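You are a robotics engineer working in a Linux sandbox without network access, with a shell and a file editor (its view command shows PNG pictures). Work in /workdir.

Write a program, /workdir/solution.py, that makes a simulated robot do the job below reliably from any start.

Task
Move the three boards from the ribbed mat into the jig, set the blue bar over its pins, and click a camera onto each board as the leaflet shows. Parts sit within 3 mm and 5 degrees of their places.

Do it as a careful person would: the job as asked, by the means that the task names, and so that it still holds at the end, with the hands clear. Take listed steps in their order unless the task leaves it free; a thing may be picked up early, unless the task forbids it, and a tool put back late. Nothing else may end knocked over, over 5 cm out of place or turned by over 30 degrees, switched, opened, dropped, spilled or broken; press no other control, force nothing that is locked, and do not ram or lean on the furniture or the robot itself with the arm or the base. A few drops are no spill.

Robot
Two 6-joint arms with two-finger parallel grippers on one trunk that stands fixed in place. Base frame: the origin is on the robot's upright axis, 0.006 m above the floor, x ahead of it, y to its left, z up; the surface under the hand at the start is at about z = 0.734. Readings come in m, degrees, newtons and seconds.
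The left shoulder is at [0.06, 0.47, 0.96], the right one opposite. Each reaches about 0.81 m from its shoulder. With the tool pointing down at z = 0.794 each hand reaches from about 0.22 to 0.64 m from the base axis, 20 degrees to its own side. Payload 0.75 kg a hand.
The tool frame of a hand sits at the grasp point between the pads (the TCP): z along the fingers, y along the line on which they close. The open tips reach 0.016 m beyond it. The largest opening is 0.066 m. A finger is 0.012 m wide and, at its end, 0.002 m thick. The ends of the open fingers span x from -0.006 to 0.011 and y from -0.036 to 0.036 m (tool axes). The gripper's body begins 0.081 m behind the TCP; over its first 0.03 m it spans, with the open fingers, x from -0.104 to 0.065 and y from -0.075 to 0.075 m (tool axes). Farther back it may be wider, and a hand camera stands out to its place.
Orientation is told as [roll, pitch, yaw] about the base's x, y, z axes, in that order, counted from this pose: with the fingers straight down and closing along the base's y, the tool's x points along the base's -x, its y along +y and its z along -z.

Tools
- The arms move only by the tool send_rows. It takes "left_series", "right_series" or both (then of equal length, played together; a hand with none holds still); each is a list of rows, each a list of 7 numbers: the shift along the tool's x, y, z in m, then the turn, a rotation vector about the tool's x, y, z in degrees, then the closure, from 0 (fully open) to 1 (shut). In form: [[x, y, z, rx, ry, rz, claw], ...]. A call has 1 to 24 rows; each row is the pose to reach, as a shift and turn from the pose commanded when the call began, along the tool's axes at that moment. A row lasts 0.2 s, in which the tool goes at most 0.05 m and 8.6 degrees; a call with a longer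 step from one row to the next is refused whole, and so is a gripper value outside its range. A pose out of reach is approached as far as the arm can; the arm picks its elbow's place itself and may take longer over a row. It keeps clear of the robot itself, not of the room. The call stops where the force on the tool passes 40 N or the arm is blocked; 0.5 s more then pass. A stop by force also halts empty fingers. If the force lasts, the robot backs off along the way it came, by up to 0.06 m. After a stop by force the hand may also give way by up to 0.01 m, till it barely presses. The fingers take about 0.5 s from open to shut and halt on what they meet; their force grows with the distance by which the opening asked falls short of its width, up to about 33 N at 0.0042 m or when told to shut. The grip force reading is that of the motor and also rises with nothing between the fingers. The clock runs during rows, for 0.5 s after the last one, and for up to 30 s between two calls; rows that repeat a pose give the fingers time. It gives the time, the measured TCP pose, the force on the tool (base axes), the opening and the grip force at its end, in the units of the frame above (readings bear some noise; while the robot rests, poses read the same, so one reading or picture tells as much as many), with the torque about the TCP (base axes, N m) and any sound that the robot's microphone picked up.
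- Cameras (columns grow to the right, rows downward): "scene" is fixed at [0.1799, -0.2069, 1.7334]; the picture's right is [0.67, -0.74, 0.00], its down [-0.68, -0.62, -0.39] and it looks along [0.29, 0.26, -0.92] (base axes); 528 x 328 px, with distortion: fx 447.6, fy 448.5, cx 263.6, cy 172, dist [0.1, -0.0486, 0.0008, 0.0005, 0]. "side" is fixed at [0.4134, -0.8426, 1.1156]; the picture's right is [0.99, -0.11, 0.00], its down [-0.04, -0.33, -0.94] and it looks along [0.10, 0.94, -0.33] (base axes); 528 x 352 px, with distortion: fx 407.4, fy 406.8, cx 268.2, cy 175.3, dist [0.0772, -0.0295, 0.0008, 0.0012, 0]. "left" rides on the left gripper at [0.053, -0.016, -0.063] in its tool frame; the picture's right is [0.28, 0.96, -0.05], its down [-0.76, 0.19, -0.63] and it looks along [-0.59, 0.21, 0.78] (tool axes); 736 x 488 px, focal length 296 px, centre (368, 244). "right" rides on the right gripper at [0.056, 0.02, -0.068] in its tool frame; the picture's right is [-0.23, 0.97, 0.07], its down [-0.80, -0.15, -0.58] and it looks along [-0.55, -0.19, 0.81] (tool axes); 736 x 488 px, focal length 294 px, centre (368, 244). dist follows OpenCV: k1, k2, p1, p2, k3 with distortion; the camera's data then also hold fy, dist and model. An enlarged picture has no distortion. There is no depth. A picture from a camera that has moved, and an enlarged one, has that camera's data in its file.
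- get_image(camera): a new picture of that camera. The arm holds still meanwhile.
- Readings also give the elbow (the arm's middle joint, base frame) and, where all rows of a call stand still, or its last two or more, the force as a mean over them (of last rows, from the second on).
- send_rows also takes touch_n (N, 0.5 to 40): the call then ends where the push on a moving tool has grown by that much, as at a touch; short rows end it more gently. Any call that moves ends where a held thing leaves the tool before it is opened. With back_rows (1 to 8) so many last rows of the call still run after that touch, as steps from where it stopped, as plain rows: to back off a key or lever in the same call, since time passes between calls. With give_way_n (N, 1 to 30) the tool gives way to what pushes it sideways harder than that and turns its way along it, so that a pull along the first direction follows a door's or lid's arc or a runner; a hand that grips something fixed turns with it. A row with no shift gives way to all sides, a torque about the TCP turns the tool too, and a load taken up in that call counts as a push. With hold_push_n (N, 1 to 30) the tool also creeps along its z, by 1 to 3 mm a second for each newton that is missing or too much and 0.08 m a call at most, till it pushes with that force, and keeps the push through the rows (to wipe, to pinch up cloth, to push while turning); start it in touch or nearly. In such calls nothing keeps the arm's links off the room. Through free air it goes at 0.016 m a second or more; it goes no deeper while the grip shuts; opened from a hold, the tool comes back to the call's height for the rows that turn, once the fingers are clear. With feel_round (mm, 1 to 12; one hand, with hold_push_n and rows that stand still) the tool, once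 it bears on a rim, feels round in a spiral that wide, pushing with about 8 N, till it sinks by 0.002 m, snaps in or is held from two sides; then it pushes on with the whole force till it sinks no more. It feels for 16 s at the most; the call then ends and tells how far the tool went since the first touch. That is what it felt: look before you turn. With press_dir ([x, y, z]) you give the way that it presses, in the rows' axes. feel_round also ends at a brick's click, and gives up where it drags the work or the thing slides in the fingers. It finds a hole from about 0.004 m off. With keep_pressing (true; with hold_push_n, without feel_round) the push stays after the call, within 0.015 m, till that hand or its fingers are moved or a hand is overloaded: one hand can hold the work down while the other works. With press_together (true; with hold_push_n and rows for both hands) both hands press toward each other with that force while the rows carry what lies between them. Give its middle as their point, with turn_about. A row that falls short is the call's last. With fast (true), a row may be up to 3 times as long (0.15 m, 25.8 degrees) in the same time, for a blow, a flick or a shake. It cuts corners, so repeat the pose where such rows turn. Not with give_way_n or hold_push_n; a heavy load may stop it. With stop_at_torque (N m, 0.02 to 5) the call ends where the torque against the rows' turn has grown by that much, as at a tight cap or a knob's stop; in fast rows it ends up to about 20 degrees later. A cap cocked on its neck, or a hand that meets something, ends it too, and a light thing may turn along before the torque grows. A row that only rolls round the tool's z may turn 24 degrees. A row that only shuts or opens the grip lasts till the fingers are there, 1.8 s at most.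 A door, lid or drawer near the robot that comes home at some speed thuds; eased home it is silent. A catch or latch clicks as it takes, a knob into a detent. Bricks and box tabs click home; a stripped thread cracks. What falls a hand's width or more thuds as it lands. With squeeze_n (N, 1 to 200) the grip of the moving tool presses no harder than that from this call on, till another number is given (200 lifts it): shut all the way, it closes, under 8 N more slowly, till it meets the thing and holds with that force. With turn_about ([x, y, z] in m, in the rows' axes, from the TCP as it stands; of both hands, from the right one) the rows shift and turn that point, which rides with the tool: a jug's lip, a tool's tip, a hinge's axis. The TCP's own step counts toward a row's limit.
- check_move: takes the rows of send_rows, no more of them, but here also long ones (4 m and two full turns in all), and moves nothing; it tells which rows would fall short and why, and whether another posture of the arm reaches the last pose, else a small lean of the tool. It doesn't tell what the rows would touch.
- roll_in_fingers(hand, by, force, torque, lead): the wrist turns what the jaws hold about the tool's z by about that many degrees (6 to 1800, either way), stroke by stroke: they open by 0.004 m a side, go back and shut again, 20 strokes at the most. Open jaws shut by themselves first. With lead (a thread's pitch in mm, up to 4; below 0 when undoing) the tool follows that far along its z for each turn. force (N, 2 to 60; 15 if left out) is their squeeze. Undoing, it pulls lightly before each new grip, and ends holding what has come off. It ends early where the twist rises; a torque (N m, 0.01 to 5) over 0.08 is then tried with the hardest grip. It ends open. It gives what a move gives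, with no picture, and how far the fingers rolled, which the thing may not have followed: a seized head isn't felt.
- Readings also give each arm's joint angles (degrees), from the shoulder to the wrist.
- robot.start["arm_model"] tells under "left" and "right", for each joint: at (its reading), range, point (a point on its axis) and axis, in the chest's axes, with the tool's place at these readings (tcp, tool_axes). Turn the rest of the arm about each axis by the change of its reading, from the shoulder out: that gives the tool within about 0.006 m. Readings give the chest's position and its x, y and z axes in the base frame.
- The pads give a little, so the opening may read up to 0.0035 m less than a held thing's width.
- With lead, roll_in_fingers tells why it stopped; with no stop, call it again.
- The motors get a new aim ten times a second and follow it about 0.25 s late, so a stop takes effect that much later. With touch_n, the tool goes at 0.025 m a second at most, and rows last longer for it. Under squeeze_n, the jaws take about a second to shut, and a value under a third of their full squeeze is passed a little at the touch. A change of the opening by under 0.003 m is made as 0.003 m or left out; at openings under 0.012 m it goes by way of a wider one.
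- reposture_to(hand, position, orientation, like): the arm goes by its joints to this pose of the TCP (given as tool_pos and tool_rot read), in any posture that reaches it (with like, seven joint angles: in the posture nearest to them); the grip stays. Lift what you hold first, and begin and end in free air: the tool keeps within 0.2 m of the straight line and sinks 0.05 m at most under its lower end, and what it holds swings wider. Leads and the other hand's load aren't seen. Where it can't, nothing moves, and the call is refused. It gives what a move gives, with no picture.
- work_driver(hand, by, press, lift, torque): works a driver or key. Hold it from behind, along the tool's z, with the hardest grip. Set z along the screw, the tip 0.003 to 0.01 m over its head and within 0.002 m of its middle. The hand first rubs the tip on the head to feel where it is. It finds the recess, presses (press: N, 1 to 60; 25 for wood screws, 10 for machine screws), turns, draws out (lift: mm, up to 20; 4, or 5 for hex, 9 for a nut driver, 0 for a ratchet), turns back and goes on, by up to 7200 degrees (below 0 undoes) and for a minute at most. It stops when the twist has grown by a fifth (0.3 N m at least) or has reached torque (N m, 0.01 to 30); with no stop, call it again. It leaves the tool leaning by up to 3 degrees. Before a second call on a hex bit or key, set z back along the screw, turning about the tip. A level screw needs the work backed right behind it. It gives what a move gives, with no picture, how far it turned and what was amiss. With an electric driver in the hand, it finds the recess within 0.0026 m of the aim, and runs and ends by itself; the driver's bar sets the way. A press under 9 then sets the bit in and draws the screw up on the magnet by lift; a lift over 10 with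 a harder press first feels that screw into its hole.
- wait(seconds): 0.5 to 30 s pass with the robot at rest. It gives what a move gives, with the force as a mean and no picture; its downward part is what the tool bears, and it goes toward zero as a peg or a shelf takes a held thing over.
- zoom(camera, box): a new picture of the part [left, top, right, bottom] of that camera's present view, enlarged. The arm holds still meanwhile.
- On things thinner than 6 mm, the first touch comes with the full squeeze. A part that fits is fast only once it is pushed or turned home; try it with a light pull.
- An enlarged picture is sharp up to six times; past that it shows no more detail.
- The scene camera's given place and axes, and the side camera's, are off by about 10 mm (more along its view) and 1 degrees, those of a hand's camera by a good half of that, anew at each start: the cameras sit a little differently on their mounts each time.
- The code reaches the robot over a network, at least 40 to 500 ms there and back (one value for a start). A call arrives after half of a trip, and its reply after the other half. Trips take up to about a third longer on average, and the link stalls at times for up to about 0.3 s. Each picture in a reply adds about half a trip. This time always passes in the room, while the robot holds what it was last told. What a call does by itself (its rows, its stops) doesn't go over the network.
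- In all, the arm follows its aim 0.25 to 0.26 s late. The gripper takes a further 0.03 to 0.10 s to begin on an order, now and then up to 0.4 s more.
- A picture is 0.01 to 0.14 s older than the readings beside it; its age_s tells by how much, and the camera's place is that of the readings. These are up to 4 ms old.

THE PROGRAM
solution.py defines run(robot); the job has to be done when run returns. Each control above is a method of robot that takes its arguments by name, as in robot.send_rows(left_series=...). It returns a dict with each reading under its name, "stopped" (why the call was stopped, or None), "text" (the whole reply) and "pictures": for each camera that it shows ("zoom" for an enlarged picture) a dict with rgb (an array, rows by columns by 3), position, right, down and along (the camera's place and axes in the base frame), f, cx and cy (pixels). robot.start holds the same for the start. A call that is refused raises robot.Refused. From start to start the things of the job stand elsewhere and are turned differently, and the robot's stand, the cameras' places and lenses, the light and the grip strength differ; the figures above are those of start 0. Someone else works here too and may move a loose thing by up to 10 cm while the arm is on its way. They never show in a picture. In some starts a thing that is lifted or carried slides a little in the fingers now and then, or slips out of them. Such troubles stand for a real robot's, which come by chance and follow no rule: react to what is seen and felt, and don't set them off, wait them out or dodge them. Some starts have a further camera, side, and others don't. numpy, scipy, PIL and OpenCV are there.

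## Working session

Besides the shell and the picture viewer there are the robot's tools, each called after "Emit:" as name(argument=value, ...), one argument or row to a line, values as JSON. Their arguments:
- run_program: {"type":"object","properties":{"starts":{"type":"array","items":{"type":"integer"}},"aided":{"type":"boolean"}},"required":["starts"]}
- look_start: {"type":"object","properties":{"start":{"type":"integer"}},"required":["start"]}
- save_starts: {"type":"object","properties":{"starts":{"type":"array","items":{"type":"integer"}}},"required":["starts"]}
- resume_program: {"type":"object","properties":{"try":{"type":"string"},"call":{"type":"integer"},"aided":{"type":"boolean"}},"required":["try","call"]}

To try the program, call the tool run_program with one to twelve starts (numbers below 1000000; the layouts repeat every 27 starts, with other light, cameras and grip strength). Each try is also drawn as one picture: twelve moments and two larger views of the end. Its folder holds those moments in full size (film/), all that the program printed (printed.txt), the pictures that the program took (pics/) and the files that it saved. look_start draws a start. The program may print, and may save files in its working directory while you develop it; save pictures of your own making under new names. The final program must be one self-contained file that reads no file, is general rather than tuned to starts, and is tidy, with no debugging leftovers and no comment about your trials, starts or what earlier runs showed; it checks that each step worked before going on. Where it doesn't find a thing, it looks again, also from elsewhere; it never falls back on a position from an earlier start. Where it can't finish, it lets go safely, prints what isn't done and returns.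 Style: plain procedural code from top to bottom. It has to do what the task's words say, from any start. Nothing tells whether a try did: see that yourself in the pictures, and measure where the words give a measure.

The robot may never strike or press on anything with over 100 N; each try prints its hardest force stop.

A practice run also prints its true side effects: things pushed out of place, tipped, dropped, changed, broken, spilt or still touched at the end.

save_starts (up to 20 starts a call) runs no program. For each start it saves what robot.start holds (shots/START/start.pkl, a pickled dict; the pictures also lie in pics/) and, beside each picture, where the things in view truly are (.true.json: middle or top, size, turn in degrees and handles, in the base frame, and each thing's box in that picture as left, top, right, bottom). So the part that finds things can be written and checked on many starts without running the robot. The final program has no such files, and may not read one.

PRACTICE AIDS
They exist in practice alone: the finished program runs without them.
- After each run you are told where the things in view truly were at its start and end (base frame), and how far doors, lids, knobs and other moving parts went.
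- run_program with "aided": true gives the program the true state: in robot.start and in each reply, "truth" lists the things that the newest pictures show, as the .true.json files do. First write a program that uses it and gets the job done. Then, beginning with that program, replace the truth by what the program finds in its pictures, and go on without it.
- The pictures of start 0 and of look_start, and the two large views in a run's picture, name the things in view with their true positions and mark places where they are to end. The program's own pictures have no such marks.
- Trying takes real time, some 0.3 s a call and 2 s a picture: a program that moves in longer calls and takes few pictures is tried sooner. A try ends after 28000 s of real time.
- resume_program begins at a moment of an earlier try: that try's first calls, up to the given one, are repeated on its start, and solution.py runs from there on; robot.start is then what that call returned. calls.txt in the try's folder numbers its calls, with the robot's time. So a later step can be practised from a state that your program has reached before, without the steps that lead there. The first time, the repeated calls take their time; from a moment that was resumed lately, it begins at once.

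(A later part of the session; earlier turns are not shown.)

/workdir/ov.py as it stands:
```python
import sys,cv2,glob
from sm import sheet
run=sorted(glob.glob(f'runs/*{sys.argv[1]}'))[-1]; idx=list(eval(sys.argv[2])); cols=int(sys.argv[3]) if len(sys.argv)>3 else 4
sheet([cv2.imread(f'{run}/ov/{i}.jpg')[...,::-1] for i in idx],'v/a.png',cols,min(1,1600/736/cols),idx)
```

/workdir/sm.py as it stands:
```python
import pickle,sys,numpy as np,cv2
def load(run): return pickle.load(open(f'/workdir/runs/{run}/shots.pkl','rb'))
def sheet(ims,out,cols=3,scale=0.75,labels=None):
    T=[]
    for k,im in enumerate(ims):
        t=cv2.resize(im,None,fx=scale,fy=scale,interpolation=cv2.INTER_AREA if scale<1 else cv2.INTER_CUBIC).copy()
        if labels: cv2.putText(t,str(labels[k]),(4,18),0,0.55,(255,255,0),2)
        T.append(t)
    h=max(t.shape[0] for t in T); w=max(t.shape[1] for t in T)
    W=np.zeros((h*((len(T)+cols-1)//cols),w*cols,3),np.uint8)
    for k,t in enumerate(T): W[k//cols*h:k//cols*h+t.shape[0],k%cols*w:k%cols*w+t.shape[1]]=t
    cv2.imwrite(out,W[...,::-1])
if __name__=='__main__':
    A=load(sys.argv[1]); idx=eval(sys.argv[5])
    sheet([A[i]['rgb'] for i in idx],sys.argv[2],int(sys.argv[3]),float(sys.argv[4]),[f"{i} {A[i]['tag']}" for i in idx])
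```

Emit:
run_program(
  starts=[14,13,26,3,15,24],
)

```text
start 14: the program ran to its end; ended at 985 s after 468 calls; force stops 0; side effects: none; picture: runs/032_start14/film.png
truly, at the start (base frame, m): terminal board middle [0.518, 0.286, 0.756], turned 64.0 degrees; terminal board middle [0.489, 0.171, 0.756], turned 72.0 degrees; terminal board middle [0.432, 0.088, 0.756], turned 80.0 degrees; hold-down bar middle [0.352, -0.24, 0.745], turned 71.0 degrees; scanner camera module middle [0.478, -0.401, 0.754], turned -95.0 degrees; scanner camera module middle [0.482, -0.45, 0.754], turned -87.0 degrees; scanner camera module middle [0.525, -0.4, 0.754], turned -72.0 degrees; scanner camera module middle [0.536, -0.443, 0.754], turned -83.0 degrees; third receipt printer middle [0.337, 0.105, 0.761], turned to -12.8 degrees (shut 0.0, open 40.0); second receipt printer middle [0.398, 0.201, 0.761], turned to -12.9 degrees (shut 0.0, open 40.0); ribbed foam mat middle [0.513, 0.169, 0.744], turned -111.0 degrees; first receipt printer middle [0.433, 0.329, 0.761], turned to -12.9 degrees (shut 0.0, open 40.0); module rest middle [0.505, -0.422, 0.744], turned -84.0 degrees
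truly, at the end (base frame, m): terminal board middle [0.544, -0.08, 0.76], turned -95.0 degrees; terminal board middle [0.536, -0.172, 0.76], turned -95.0 degrees; terminal board middle [0.527, -0.264, 0.76], turned -95.0 degrees; hold-down bar middle [0.488, -0.167, 0.77], turned 85.0 degrees; scanner camera module middle [0.583, -0.091, 0.764], turned -95.0 degrees; scanner camera module middle [0.566, -0.275, 0.764], turned -93.0 degrees; scanner camera module middle [0.575, -0.183, 0.764], turned -95.0 degrees; scanner camera module middle [0.471, -0.271, 0.781], turned -143.0 degrees; module rest middle [0.505, -0.421, 0.744], turned -84.0 degrees; third receipt printer middle [0.621, -0.272, 0.773], turned to -0.0 degrees (shut 0.0, open 40.0)
truly, parts that move: third receipt printer turns from 0 (shut) to 40 (open) degrees: -12.8 at the start, -85 to 0.1 on the way, -0 at the end; second receipt printer turns from 0 (shut) to 40 (open) degrees: -12.9 at the start, -85 to 0.3 on the way, -0 at the end; first receipt printer turns from 0 (shut) to 40 (open) degrees: -12.9 at the start, -85 to 1.2 on the way, -0 at the end
c393 the right row 10 (right hand): the held thing left the tool
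c468 Done.
real 674 cpu 74

start 13: the program ran to its end; ended at 970 s after 431 calls; force stops 0; side effects: none; picture: runs/032_start13/film.png
truly, at the start (base frame, m): terminal board middle [0.431, 0.408, 0.754], turned 102.0 degrees; terminal board middle [0.494, 0.324, 0.754], turned 93.0 degrees; terminal board middle [0.504, 0.249, 0.754], turned -85.0 degrees; hold-down bar middle [0.329, -0.07, 0.743], turned -32.0 degrees; scanner camera module middle [0.44, -0.258, 0.752], turned -63.0 degrees; scanner camera module middle [0.435, -0.302, 0.752], turned 96.0 degrees; scanner camera module middle [0.492, -0.265, 0.752], turned -99.0 degrees; scanner camera module middle [0.482, -0.311, 0.752], turned -110.0 degrees; module rest middle [0.46, -0.284, 0.742], turned -99.0 degrees; second receipt printer middle [0.398, 0.321, 0.759], turned to -12.9 degrees (shut 0.0, open 40.0); first receipt printer middle [0.337, 0.388, 0.759], turned to -12.9 degrees (shut 0.0, open 40.0)
truly, at the end (base frame, m): terminal board middle [0.554, -0.095, 0.761], turned -89.0 degrees; terminal board middle [0.552, -0.002, 0.758], turned -88.0 degrees; terminal board middle [0.549, 0.089, 0.758], turned -88.0 degrees; hold-down bar middle [0.503, -0.004, 0.768], turned -88.0 degrees; scanner camera module middle [0.592, -0.008, 0.762], turned -87.0 degrees; scanner camera module middle [0.435, -0.302, 0.752], turned 96.0 degrees; scanner camera module middle [0.594, -0.102, 0.767], turned -89.0 degrees; scanner camera module middle [0.589, 0.083, 0.762], turned -88.0 degrees; ribbed foam mat middle [0.506, 0.347, 0.742], turned -72.0 degrees; module rest middle [0.46, -0.284, 0.742], turned -99.0 degrees
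truly, parts that move: second receipt printer turns from 0 (shut) to 40 (open) degrees: -12.9 at the start, -85 to 0 on the way, 0 at the end; first receipt printer turns from 0 (shut) to 40 (open) degrees: -12.9 at the start, -85 to 0 on the way, -9.1 at the end; third receipt printer turns from 0 (shut) to 40 (open) degrees: 0 at the start, -85 to 0 on the way, -0 at the end
c426 the camera is not on its seat
c429 The camera was heard to snap in, so it stays; its seat could not be checked.
c431 Done.
real 640 cpu 67

start 26: the program ran to its end; ended at 969 s after 466 calls; force stops 0; side effects: none; picture: runs/032_start26/film.png
truly, at the start (base frame, m): terminal board middle [0.376, 0.375, 0.76], turned 92.0 degrees; terminal board middle [0.395, 0.284, 0.76], turned 99.0 degrees; terminal board middle [0.418, 0.162, 0.76], turned 111.0 degrees; hold-down bar middle [0.406, -0.052, 0.749], turned -87.0 degrees; scanner camera module middle [0.479, -0.276, 0.758], turned -85.0 degrees; scanner camera module middle [0.497, -0.324, 0.758], turned -74.0 degrees; scanner camera module middle [0.531, -0.26, 0.758], turned -81.0 degrees; scanner camera module middle [0.546, -0.307, 0.758], turned -72.0 degrees; third receipt printer middle [0.328, 0.129, 0.765], turned to -12.8 degrees (shut 0.0, open 40.0); second receipt printer middle [0.3, 0.27, 0.765], turned to -12.9 degrees (shut 0.0, open 40.0); ribbed foam mat middle [0.421, 0.278, 0.747], turned -81.0 degrees; first receipt printer middle [0.28, 0.373, 0.765], turned to -12.8 degrees (shut 0.0, open 40.0); module rest middle [0.514, -0.291, 0.748], turned -71.0 degrees
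truly, at the end (base frame, m): terminal board middle [0.544, 0.086, 0.764], turned -86.0 degrees; terminal board middle [0.55, -0.006, 0.764], turned -86.0 degrees; terminal board middle [0.557, -0.098, 0.764], turned -86.0 degrees; hold-down bar middle [0.503, -0.009, 0.774], turned -86.0 degrees; scanner camera module middle [0.584, 0.082, 0.768], turned -86.0 degrees; scanner camera module middle [0.591, -0.011, 0.768], turned -85.0 degrees; scanner camera module middle [0.597, -0.102, 0.768], turned -86.0 degrees; scanner camera module middle [0.546, -0.307, 0.758], turned -72.0 degrees; ribbed foam mat middle [0.423, 0.278, 0.747], turned -81.0 degrees; module rest middle [0.514, -0.291, 0.748], turned -71.0 degrees
truly, parts that move: third receipt printer turns from 0 (shut) to 40 (open) degrees: -12.8 at the start, -85 to 0.2 on the way, -0 at the end; second receipt printer turns from 0 (shut) to 40 (open) degrees: -12.9 at the start, -85 to 0.9 on the way, -0 at the end; first receipt printer turns from 0 (shut) to 40 (open) degrees: -12.8 at the start, -85 to 0.2 on the way, -0 at the end
c107 the right row 12 (right hand): the held thing left the tool
c312 the right row 4 (right hand): the held thing left the tool
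c466 Done.
real 642 cpu 68

start 3: the program ran to its end; ended at 854 s after 438 calls; force stops 0; side effects: none; picture: runs/032_start3/film.png
truly, at the start (base frame, m): terminal board middle [0.49, 0.364, 0.757], turned -77.0 degrees; terminal board middle [0.506, 0.283, 0.757], turned 112.0 degrees; terminal board middle [0.564, 0.165, 0.757], turned 97.0 degrees; hold-down bar middle [0.355, -0.035, 0.746], turned 102.0 degrees; scanner camera module middle [0.481, -0.274, 0.755], turned -106.0 degrees; scanner camera module middle [0.466, -0.319, 0.755], turned -111.0 degrees; scanner camera module middle [0.533, -0.287, 0.755], turned -105.0 degrees; scanner camera module middle [0.514, -0.333, 0.755], turned 66.0 degrees; third receipt printer middle [0.469, 0.154, 0.762], turned to -12.9 degrees (shut 0.0, open 40.0); second receipt printer middle [0.417, 0.247, 0.762], turned to -12.9 degrees (shut 0.0, open 40.0); ribbed foam mat middle [0.551, 0.277, 0.745], turned -74.0 degrees; first receipt printer middle [0.582, 0.385, 0.769], turned to -0.0 degrees (shut 0.0, open 40.0); module rest middle [0.499, -0.303, 0.745], turned -108.0 degrees
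truly, at the end (base frame, m): terminal board middle [0.563, 0.058, 0.761], turned -91.0 degrees; terminal board middle [0.561, -0.035, 0.761], turned -91.0 degrees; terminal board middle [0.56, -0.126, 0.761], turned -91.0 degrees; hold-down bar middle [0.325, 0.018, 0.746], turned 107.0 degrees; scanner camera module middle [0.481, -0.274, 0.755], turned -106.0 degrees; scanner camera module middle [0.466, -0.319, 0.755], turned -111.0 degrees; scanner camera module middle [0.533, -0.287, 0.755], turned -105.0 degrees; scanner camera module middle [0.514, -0.333, 0.755], turned 66.0 degrees; module rest middle [0.499, -0.303, 0.745], turned -108.0 degrees; ribbed foam mat middle [0.551, 0.278, 0.745], turned -74.0 degrees
truly, parts that move: third receipt printer turns from 0 (shut) to 40 (open) degrees: -12.9 at the start, -85 to 1.4 on the way, -0 at the end; second receipt printer turns from 0 (shut) to 40 (open) degrees: -12.9 at the start, -85 to -0 on the way, -0 at the end; first receipt printer turns from 0 (shut) to 40 (open) degrees: -0 at the start, -85 to 0.2 on the way, 0 at the end
c265 the hand did not get to its goal
c283 the hand did not get to its goal
c311 the right row 20 (right hand): the held thing left the tool
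c437 Giving up, as no bar could be put in its place
c438 Not done: the bar, camera 1, camera 2, camera 3
real 570 cpu 72

start 15: the program ran to its end; ended at 902 s after 394 calls; force stops 0; side effects: none; picture: runs/032_start15/film.png
truly, at the start (base frame, m): terminal board middle [0.469, 0.46, 0.768], turned 101.0 degrees; terminal board middle [0.478, 0.382, 0.768], turned 101.0 degrees; terminal board middle [0.511, 0.27, 0.768], turned 93.0 degrees; hold-down bar middle [0.341, -0.012, 0.757], turned -106.0 degrees; scanner camera module middle [0.455, -0.2, 0.766], turned 97.0 degrees; scanner camera module middle [0.51, -0.203, 0.766], turned 83.0 degrees; scanner camera module middle [0.505, -0.252, 0.766], turned -98.0 degrees; module rest middle [0.479, -0.226, 0.756], turned -95.0 degrees; third receipt printer middle [0.415, 0.267, 0.773], turned to -12.9 degrees (shut 0.0, open 40.0); second receipt printer middle [0.383, 0.365, 0.773], turned to -12.9 degrees (shut 0.0, open 40.0); first receipt printer middle [0.374, 0.443, 0.773], turned to -12.9 degrees (shut 0.0, open 40.0)
truly, at the end (base frame, m): terminal board middle [0.567, 0.095, 0.772], turned -89.0 degrees; terminal board middle [0.569, 0.002, 0.772], turned -89.0 degrees; terminal board middle [0.57, -0.09, 0.772], turned -89.0 degrees; hold-down bar middle [0.328, -0.043, 0.757], turned -92.0 degrees; scanner camera module middle [0.455, -0.2, 0.766], turned 97.0 degrees; scanner camera module middle [0.455, -0.253, 0.766], turned -81.0 degrees; scanner camera module middle [0.51, -0.203, 0.766], turned 83.0 degrees; ribbed foam mat middle [0.519, 0.379, 0.755], turned -82.0 degrees; module rest middle [0.479, -0.226, 0.756], turned -95.0 degrees
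truly, parts that move: third receipt printer turns from 0 (shut) to 40 (open) degrees: -12.9 at the start, -85 to 0.2 on the way, -0 at the end; second receipt printer turns from 0 (shut) to 40 (open) degrees: -12.9 at the start, -85 to -0 on the way, -0 at the end; first receipt printer turns from 0 (shut) to 40 (open) degrees: -12.9 at the start, -85 to 0.2 on the way, -0 at the end
c61 the hand did not get to its goal
c90 the hand did not get to its goal
c144 the hand did not get to its goal
c286 the jig was not seen where it was expected
c338 the bar was not seen where it was expected
c348 the bar was not seen where it was expected
c352 the bar was not seen where it was expected
c356 the bar was not seen where it was expected
c360 the bar was not seen where it was expected
c364 the bar was not seen where it was expected
c368 the bar was not seen where it was expected
c372 the bar was not seen where it was expected
c372 Giving up, as no bar could be put in its place
c394 Not done: the bar, camera 1, camera 2, camera 3
real 580 cpu 44

start 24: the program ran to its end; ended at 731 s after 402 calls; force stops 0; side effects: none; picture: runs/032_start24/film.png
truly, at the start (base frame, m): terminal board middle [0.527, 0.359, 0.752], turned 95.0 degrees; terminal board middle [0.563, 0.25, 0.752], turned 99.0 degrees; terminal board middle [0.544, 0.154, 0.752], turned -71.0 degrees; hold-down bar middle [0.38, -0.06, 0.741], turned -93.0 degrees; scanner camera module middle [0.461, -0.276, 0.75], turned -137.0 degrees; scanner camera module middle [0.422, -0.308, 0.75], turned -141.0 degrees; scanner camera module middle [0.495, -0.311, 0.75], turned 38.0 degrees; scanner camera module middle [0.456, -0.347, 0.75], turned -153.0 degrees; second receipt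 printer middle [0.468, 0.236, 0.757], turned to -12.9 degrees (shut 0.0, open 40.0); first receipt printer middle [0.431, 0.351, 0.757], turned to -12.9 degrees (shut 0.0, open 40.0); module rest middle [0.459, -0.31, 0.74], turned -138.0 degrees; third receipt printer middle [0.633, 0.184, 0.764], turned to 0.0 degrees (shut 0.0, open 40.0); ribbed foam mat middle [0.584, 0.256, 0.739], turned -86.0 degrees
truly, at the end (base frame, m): terminal board middle [0.562, 0.009, 0.759], turned -87.0 degrees; terminal board middle [0.563, 0.25, 0.752], turned 99.0 degrees; terminal board middle [0.299, 0.143, 0.738], turned -3.0 degrees; hold-down bar middle [0.38, -0.06, 0.741], turned -93.0 degrees; scanner camera module middle [0.461, -0.276, 0.75], turned -137.0 degrees; scanner camera module middle [0.422, -0.308, 0.75], turned -141.0 degrees; scanner camera module middle [0.495, -0.311, 0.75], turned 38.0 degrees; scanner camera module middle [0.456, -0.347, 0.75], turned -153.0 degrees; module rest middle [0.459, -0.31, 0.74], turned -138.0 degrees; third receipt printer middle [0.306, 0.237, 0.75], turned to 0.0 degrees (shut 0.0, open 40.0); second receipt printer middle [0.468, 0.236, 0.757], turned to -12.9 degrees (shut 0.0, open 40.0)
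truly, parts that move: second receipt printer turns from 0 (shut) to 40 (open) degrees: -12.9 at the start, -12.9 to -12.9 on the way, -12.9 at the end; first receipt printer turns from 0 (shut) to 40 (open) degrees: -12.9 at the start, -85 to -0.8 on the way, -0.8 at the end; third receipt printer turns from 0 (shut) to 40 (open) degrees: 0 at the start, -85 to 0 on the way, 0 at the end
c118 the hand did not get to its goal
c199 the board does not go home
c216 the board was not seen where it was expected
c333 the hand did not get to its goal
c363 the hand did not get to its goal
c395 the hand did not get to its goal
c395 Giving up, as no board could be put in its place
c402 Not done: board 1, board 2, board 3, the bar, camera 1, camera 2, camera 3
real 515 cpu 33
```

```bash
cd /workdir; sed -n '/== state 40[0-9] set_in/,$p' runs/032_start13/log.txt | cut -c1-130 | tail -22; grep -h "press c\|snap" runs/032_start{13,14,26}/log.txt | grep -v " 8 moved" | cut -c1-120
```

```text
== state 405 set_in cpu 63
  #142 c407 camera check_hold<carry r5 q0.78 d[ 0.1 -0.1  0.5] [ 0.1 -0.6  0.1]
  #143 c408 jig set_in<set_in r32 q0.59 d[-1.7 -2.  -2.2] [-0.5  0.4  0.2]
  #144 c410 camera check_hold<set_in r5 q0.76 d[ 0.  -0.   0.1] [ 0.1 -0.1 -0. ]
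  #145 c411 jig set_in<set_in r6 q0.49 d[-0.2  0.7 -0.1] [ 0.1  0.1 -0. ]
  #146 c413 camera check_hold<set_in r5 q0.78 d[-0.   0.  -0.1] [-0.1  0.2 -0.1]
  #147 c414 jig set_in<set_in r6 q0.56 d[-0.3  0.5  0.1] [ 0.  -0.1  0.1]
    nudge c415 [ 2.5  1.3 -4.4] miss [ 0.2  0.2 -0.7] spare [20.3] F[1.3, -0.3, 0.6] w7.2
  #148 c416 camera check_hold<set_in r5 q0.80 d[ 0.  -0.   0.1] [ 0.2 -0.1  0.1]
  #149 c417 jig set_in<set_in r2 q0.57 d[ 0.2  0.1 -0.1] [0.1 0.2 0. ]
descent camera [-0.   0.1  4.7] [ 0.1 -0.1  0. ]
    nudge c418 [ 0.1 -0.2 -5.2] miss [0.2 0.3 2. ] spare [19.8] F[-3.3, -2.3, 3.3] w7.2
    press c419 9 moved [-0.3 -0.5 -0.2] F[1.7, 0.9, 10.4] q[71.2 39.8] w7.2
    !! 420 ['heard: snap'] None
    press c420 14 moved [-0.2  0.3 -1.3] F[3.3, 1.3, 14.1] q[71.4 39.5] w7.2
  #150 c425 camera check_seat<set_in r6 q1.00 d[ 0.  -1.3  4.3] [-0.2 -1.7 -0.5]
  #151 c426 jig check_seat<set_in r6 q0.52 d[-0.  -0.7  0.1] [-0.2  0.3 -0.1]
check camera [ 0.2 -0.6  3.9] [-0.  -2.  -0.4]
Trying again, as the camera is not on its seat
The camera was heard to snap in, so it stays; its seat could not be checked.
Done.
    !! 336 ['heard: snap'] None
    press c336 9 moved [-0.7  1.2 -1.2] F[-0.3, 1.6, 10.0] q[74.  34.6] w7.2
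    press c380 9 moved [-0.1 -0.5 -1.6] F[-1.0, -0.7, 11.7] q[80.  32.7] w7.2
    press c381 14 moved [-0.8 -0.4 -0. ] F[6.9, 7.2, 13.7] q[79.7 33.7] w7.2
    press c382 19 moved [-0.5 -0.3 -0. ] F[10.2, 11.6, 15.7] q[79.3 34.6] w7.3
    press c383 24 moved [-0.  0.  0.] F[10.4, 11.9, 16.2] q[79.2 34.7] w7.3
    !! 384 ['heard: snap'] None
    press c384 30 moved [-1.6 -0.2 -1.2] F[15.7, 14.8, 18.5] q[78.5 36.8] w7.3
    press c419 9 moved [-0.3 -0.5 -0.2] F[1.7, 0.9, 10.4] q[71.2 39.8] w7.2
    !! 420 ['heard: snap'] None
    press c420 14 moved [-0.2  0.3 -1.3] F[3.3, 1.3, 14.1] q[71.4 39.5] w7.2
The camera was heard to snap in, so it stays; its seat could not be checked.
    press c324 9 moved [-0.4 -0.4 -1.7] F[1.9, -0.8, 9.0] q[75.4 28.6] w7.0
    press c325 14 moved [-0.2 -0.5 -0.2] F[0.0, -0.7, 16.1] q[75.7 27.8] w7.0
    press c326 19 moved [-0.8 -0.5 -0.2] F[0.1, -0.7, 18.6] q[75.9 27.4] w7.4
    !! 327 ['heard: snap'] None
    press c327 24 moved [-0.2 -1.  -0.4] F[5.7, 3.0, 20.2] q[76.2 26.9] w7.0
    !! 369 ['heard: snap'] None
    press c369 9 moved [-2.5 -1.8 -3.3] F[-1.7, -1.2, 10.7] q[63.1 53.2] w7.0
    !! 459 ['heard: snap'] None
    press c459 9 moved [-0.9 -0.9 -1.6] F[6.3, 1.3, 11.8] q[52.2 96.6] w7.0
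    !! 380 ['heard: snap'] None
    press c380 9 moved [-0.3  0.3 -1.1] F[3.5, -1.4, 12.2] q[74. 34.] w7.1
    press c417 9 moved [-0.2 -1.1 -0.9] F[-0.8, -0.7, 12.9] q[80.4 29.5] w7.1
    !! 418 ['heard: snap'] None
    press c418 14 moved [-0.  -0.4  0.1] F[15.0, 13.9, 9.8] q[79.8 30.9] w7.1
    !! 457 ['heard: snap'] None
    press c457 9 moved [-0.3 -0.5 -0.9] F[2.4, 1.3, 12.9] q[74.6 30.7] w7.1
```

```bash
cd /workdir && ls runs/032_start13/ov | sort -n | tail -12 | grep jpg | tr '\n' ' '; n=$(ls runs/032_start13/ov | sort -n | tail -1 | cut -d. -f1); python ov.py 032_start13 "($n-3,$n-2,$n-1,$n)" 2
```

```text
146.jpg 147.jpg 148.jpg 149.jpg 150.jpg 151.jpg 
```

View /workdir/v/a.png

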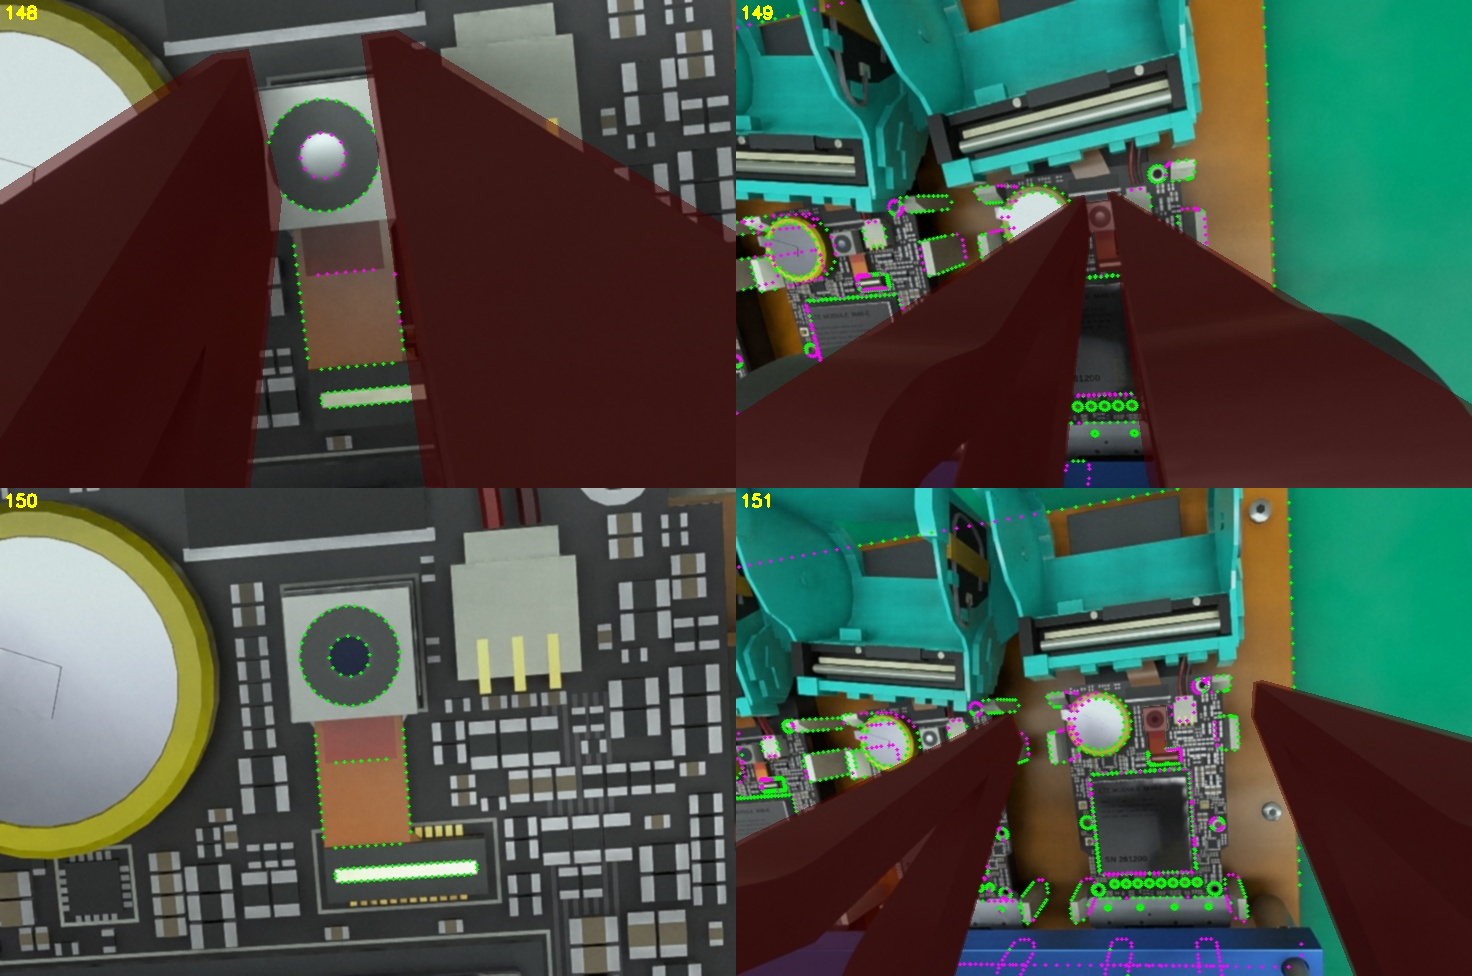

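```bash
cd /workdir && ls && wc -l vis.py mot.py job.py dev.py
```

```text
__pycache__
ba.py
ba_board.py
board1.pkl
board2.pkl
boardC.pkl
boardC2.pkl
board_ref.png
build.py
dbg.py
dev.py
dry.py
feas.py
feas2.py
fit_board.py
fit_fing.py
fit_jig.py
fit_mod.py
jig0.pkl
jig1.pkl
jigs.pkl
job.py
job_031.py
job_old.py
lib.py
mod1.pkl
mont.py
mot.py
mv.py
ov.py
pf2.py
pfit.py
pics
places.pkl
redo.py
runs
shots
sm.py
solution.py
start0
stats.py
t.py
t1.py
t2.py
v
vis.py
x.py
  260 vis.py
  202 mot.py
  547 job.py
   99 dev.py
 1108 total
```

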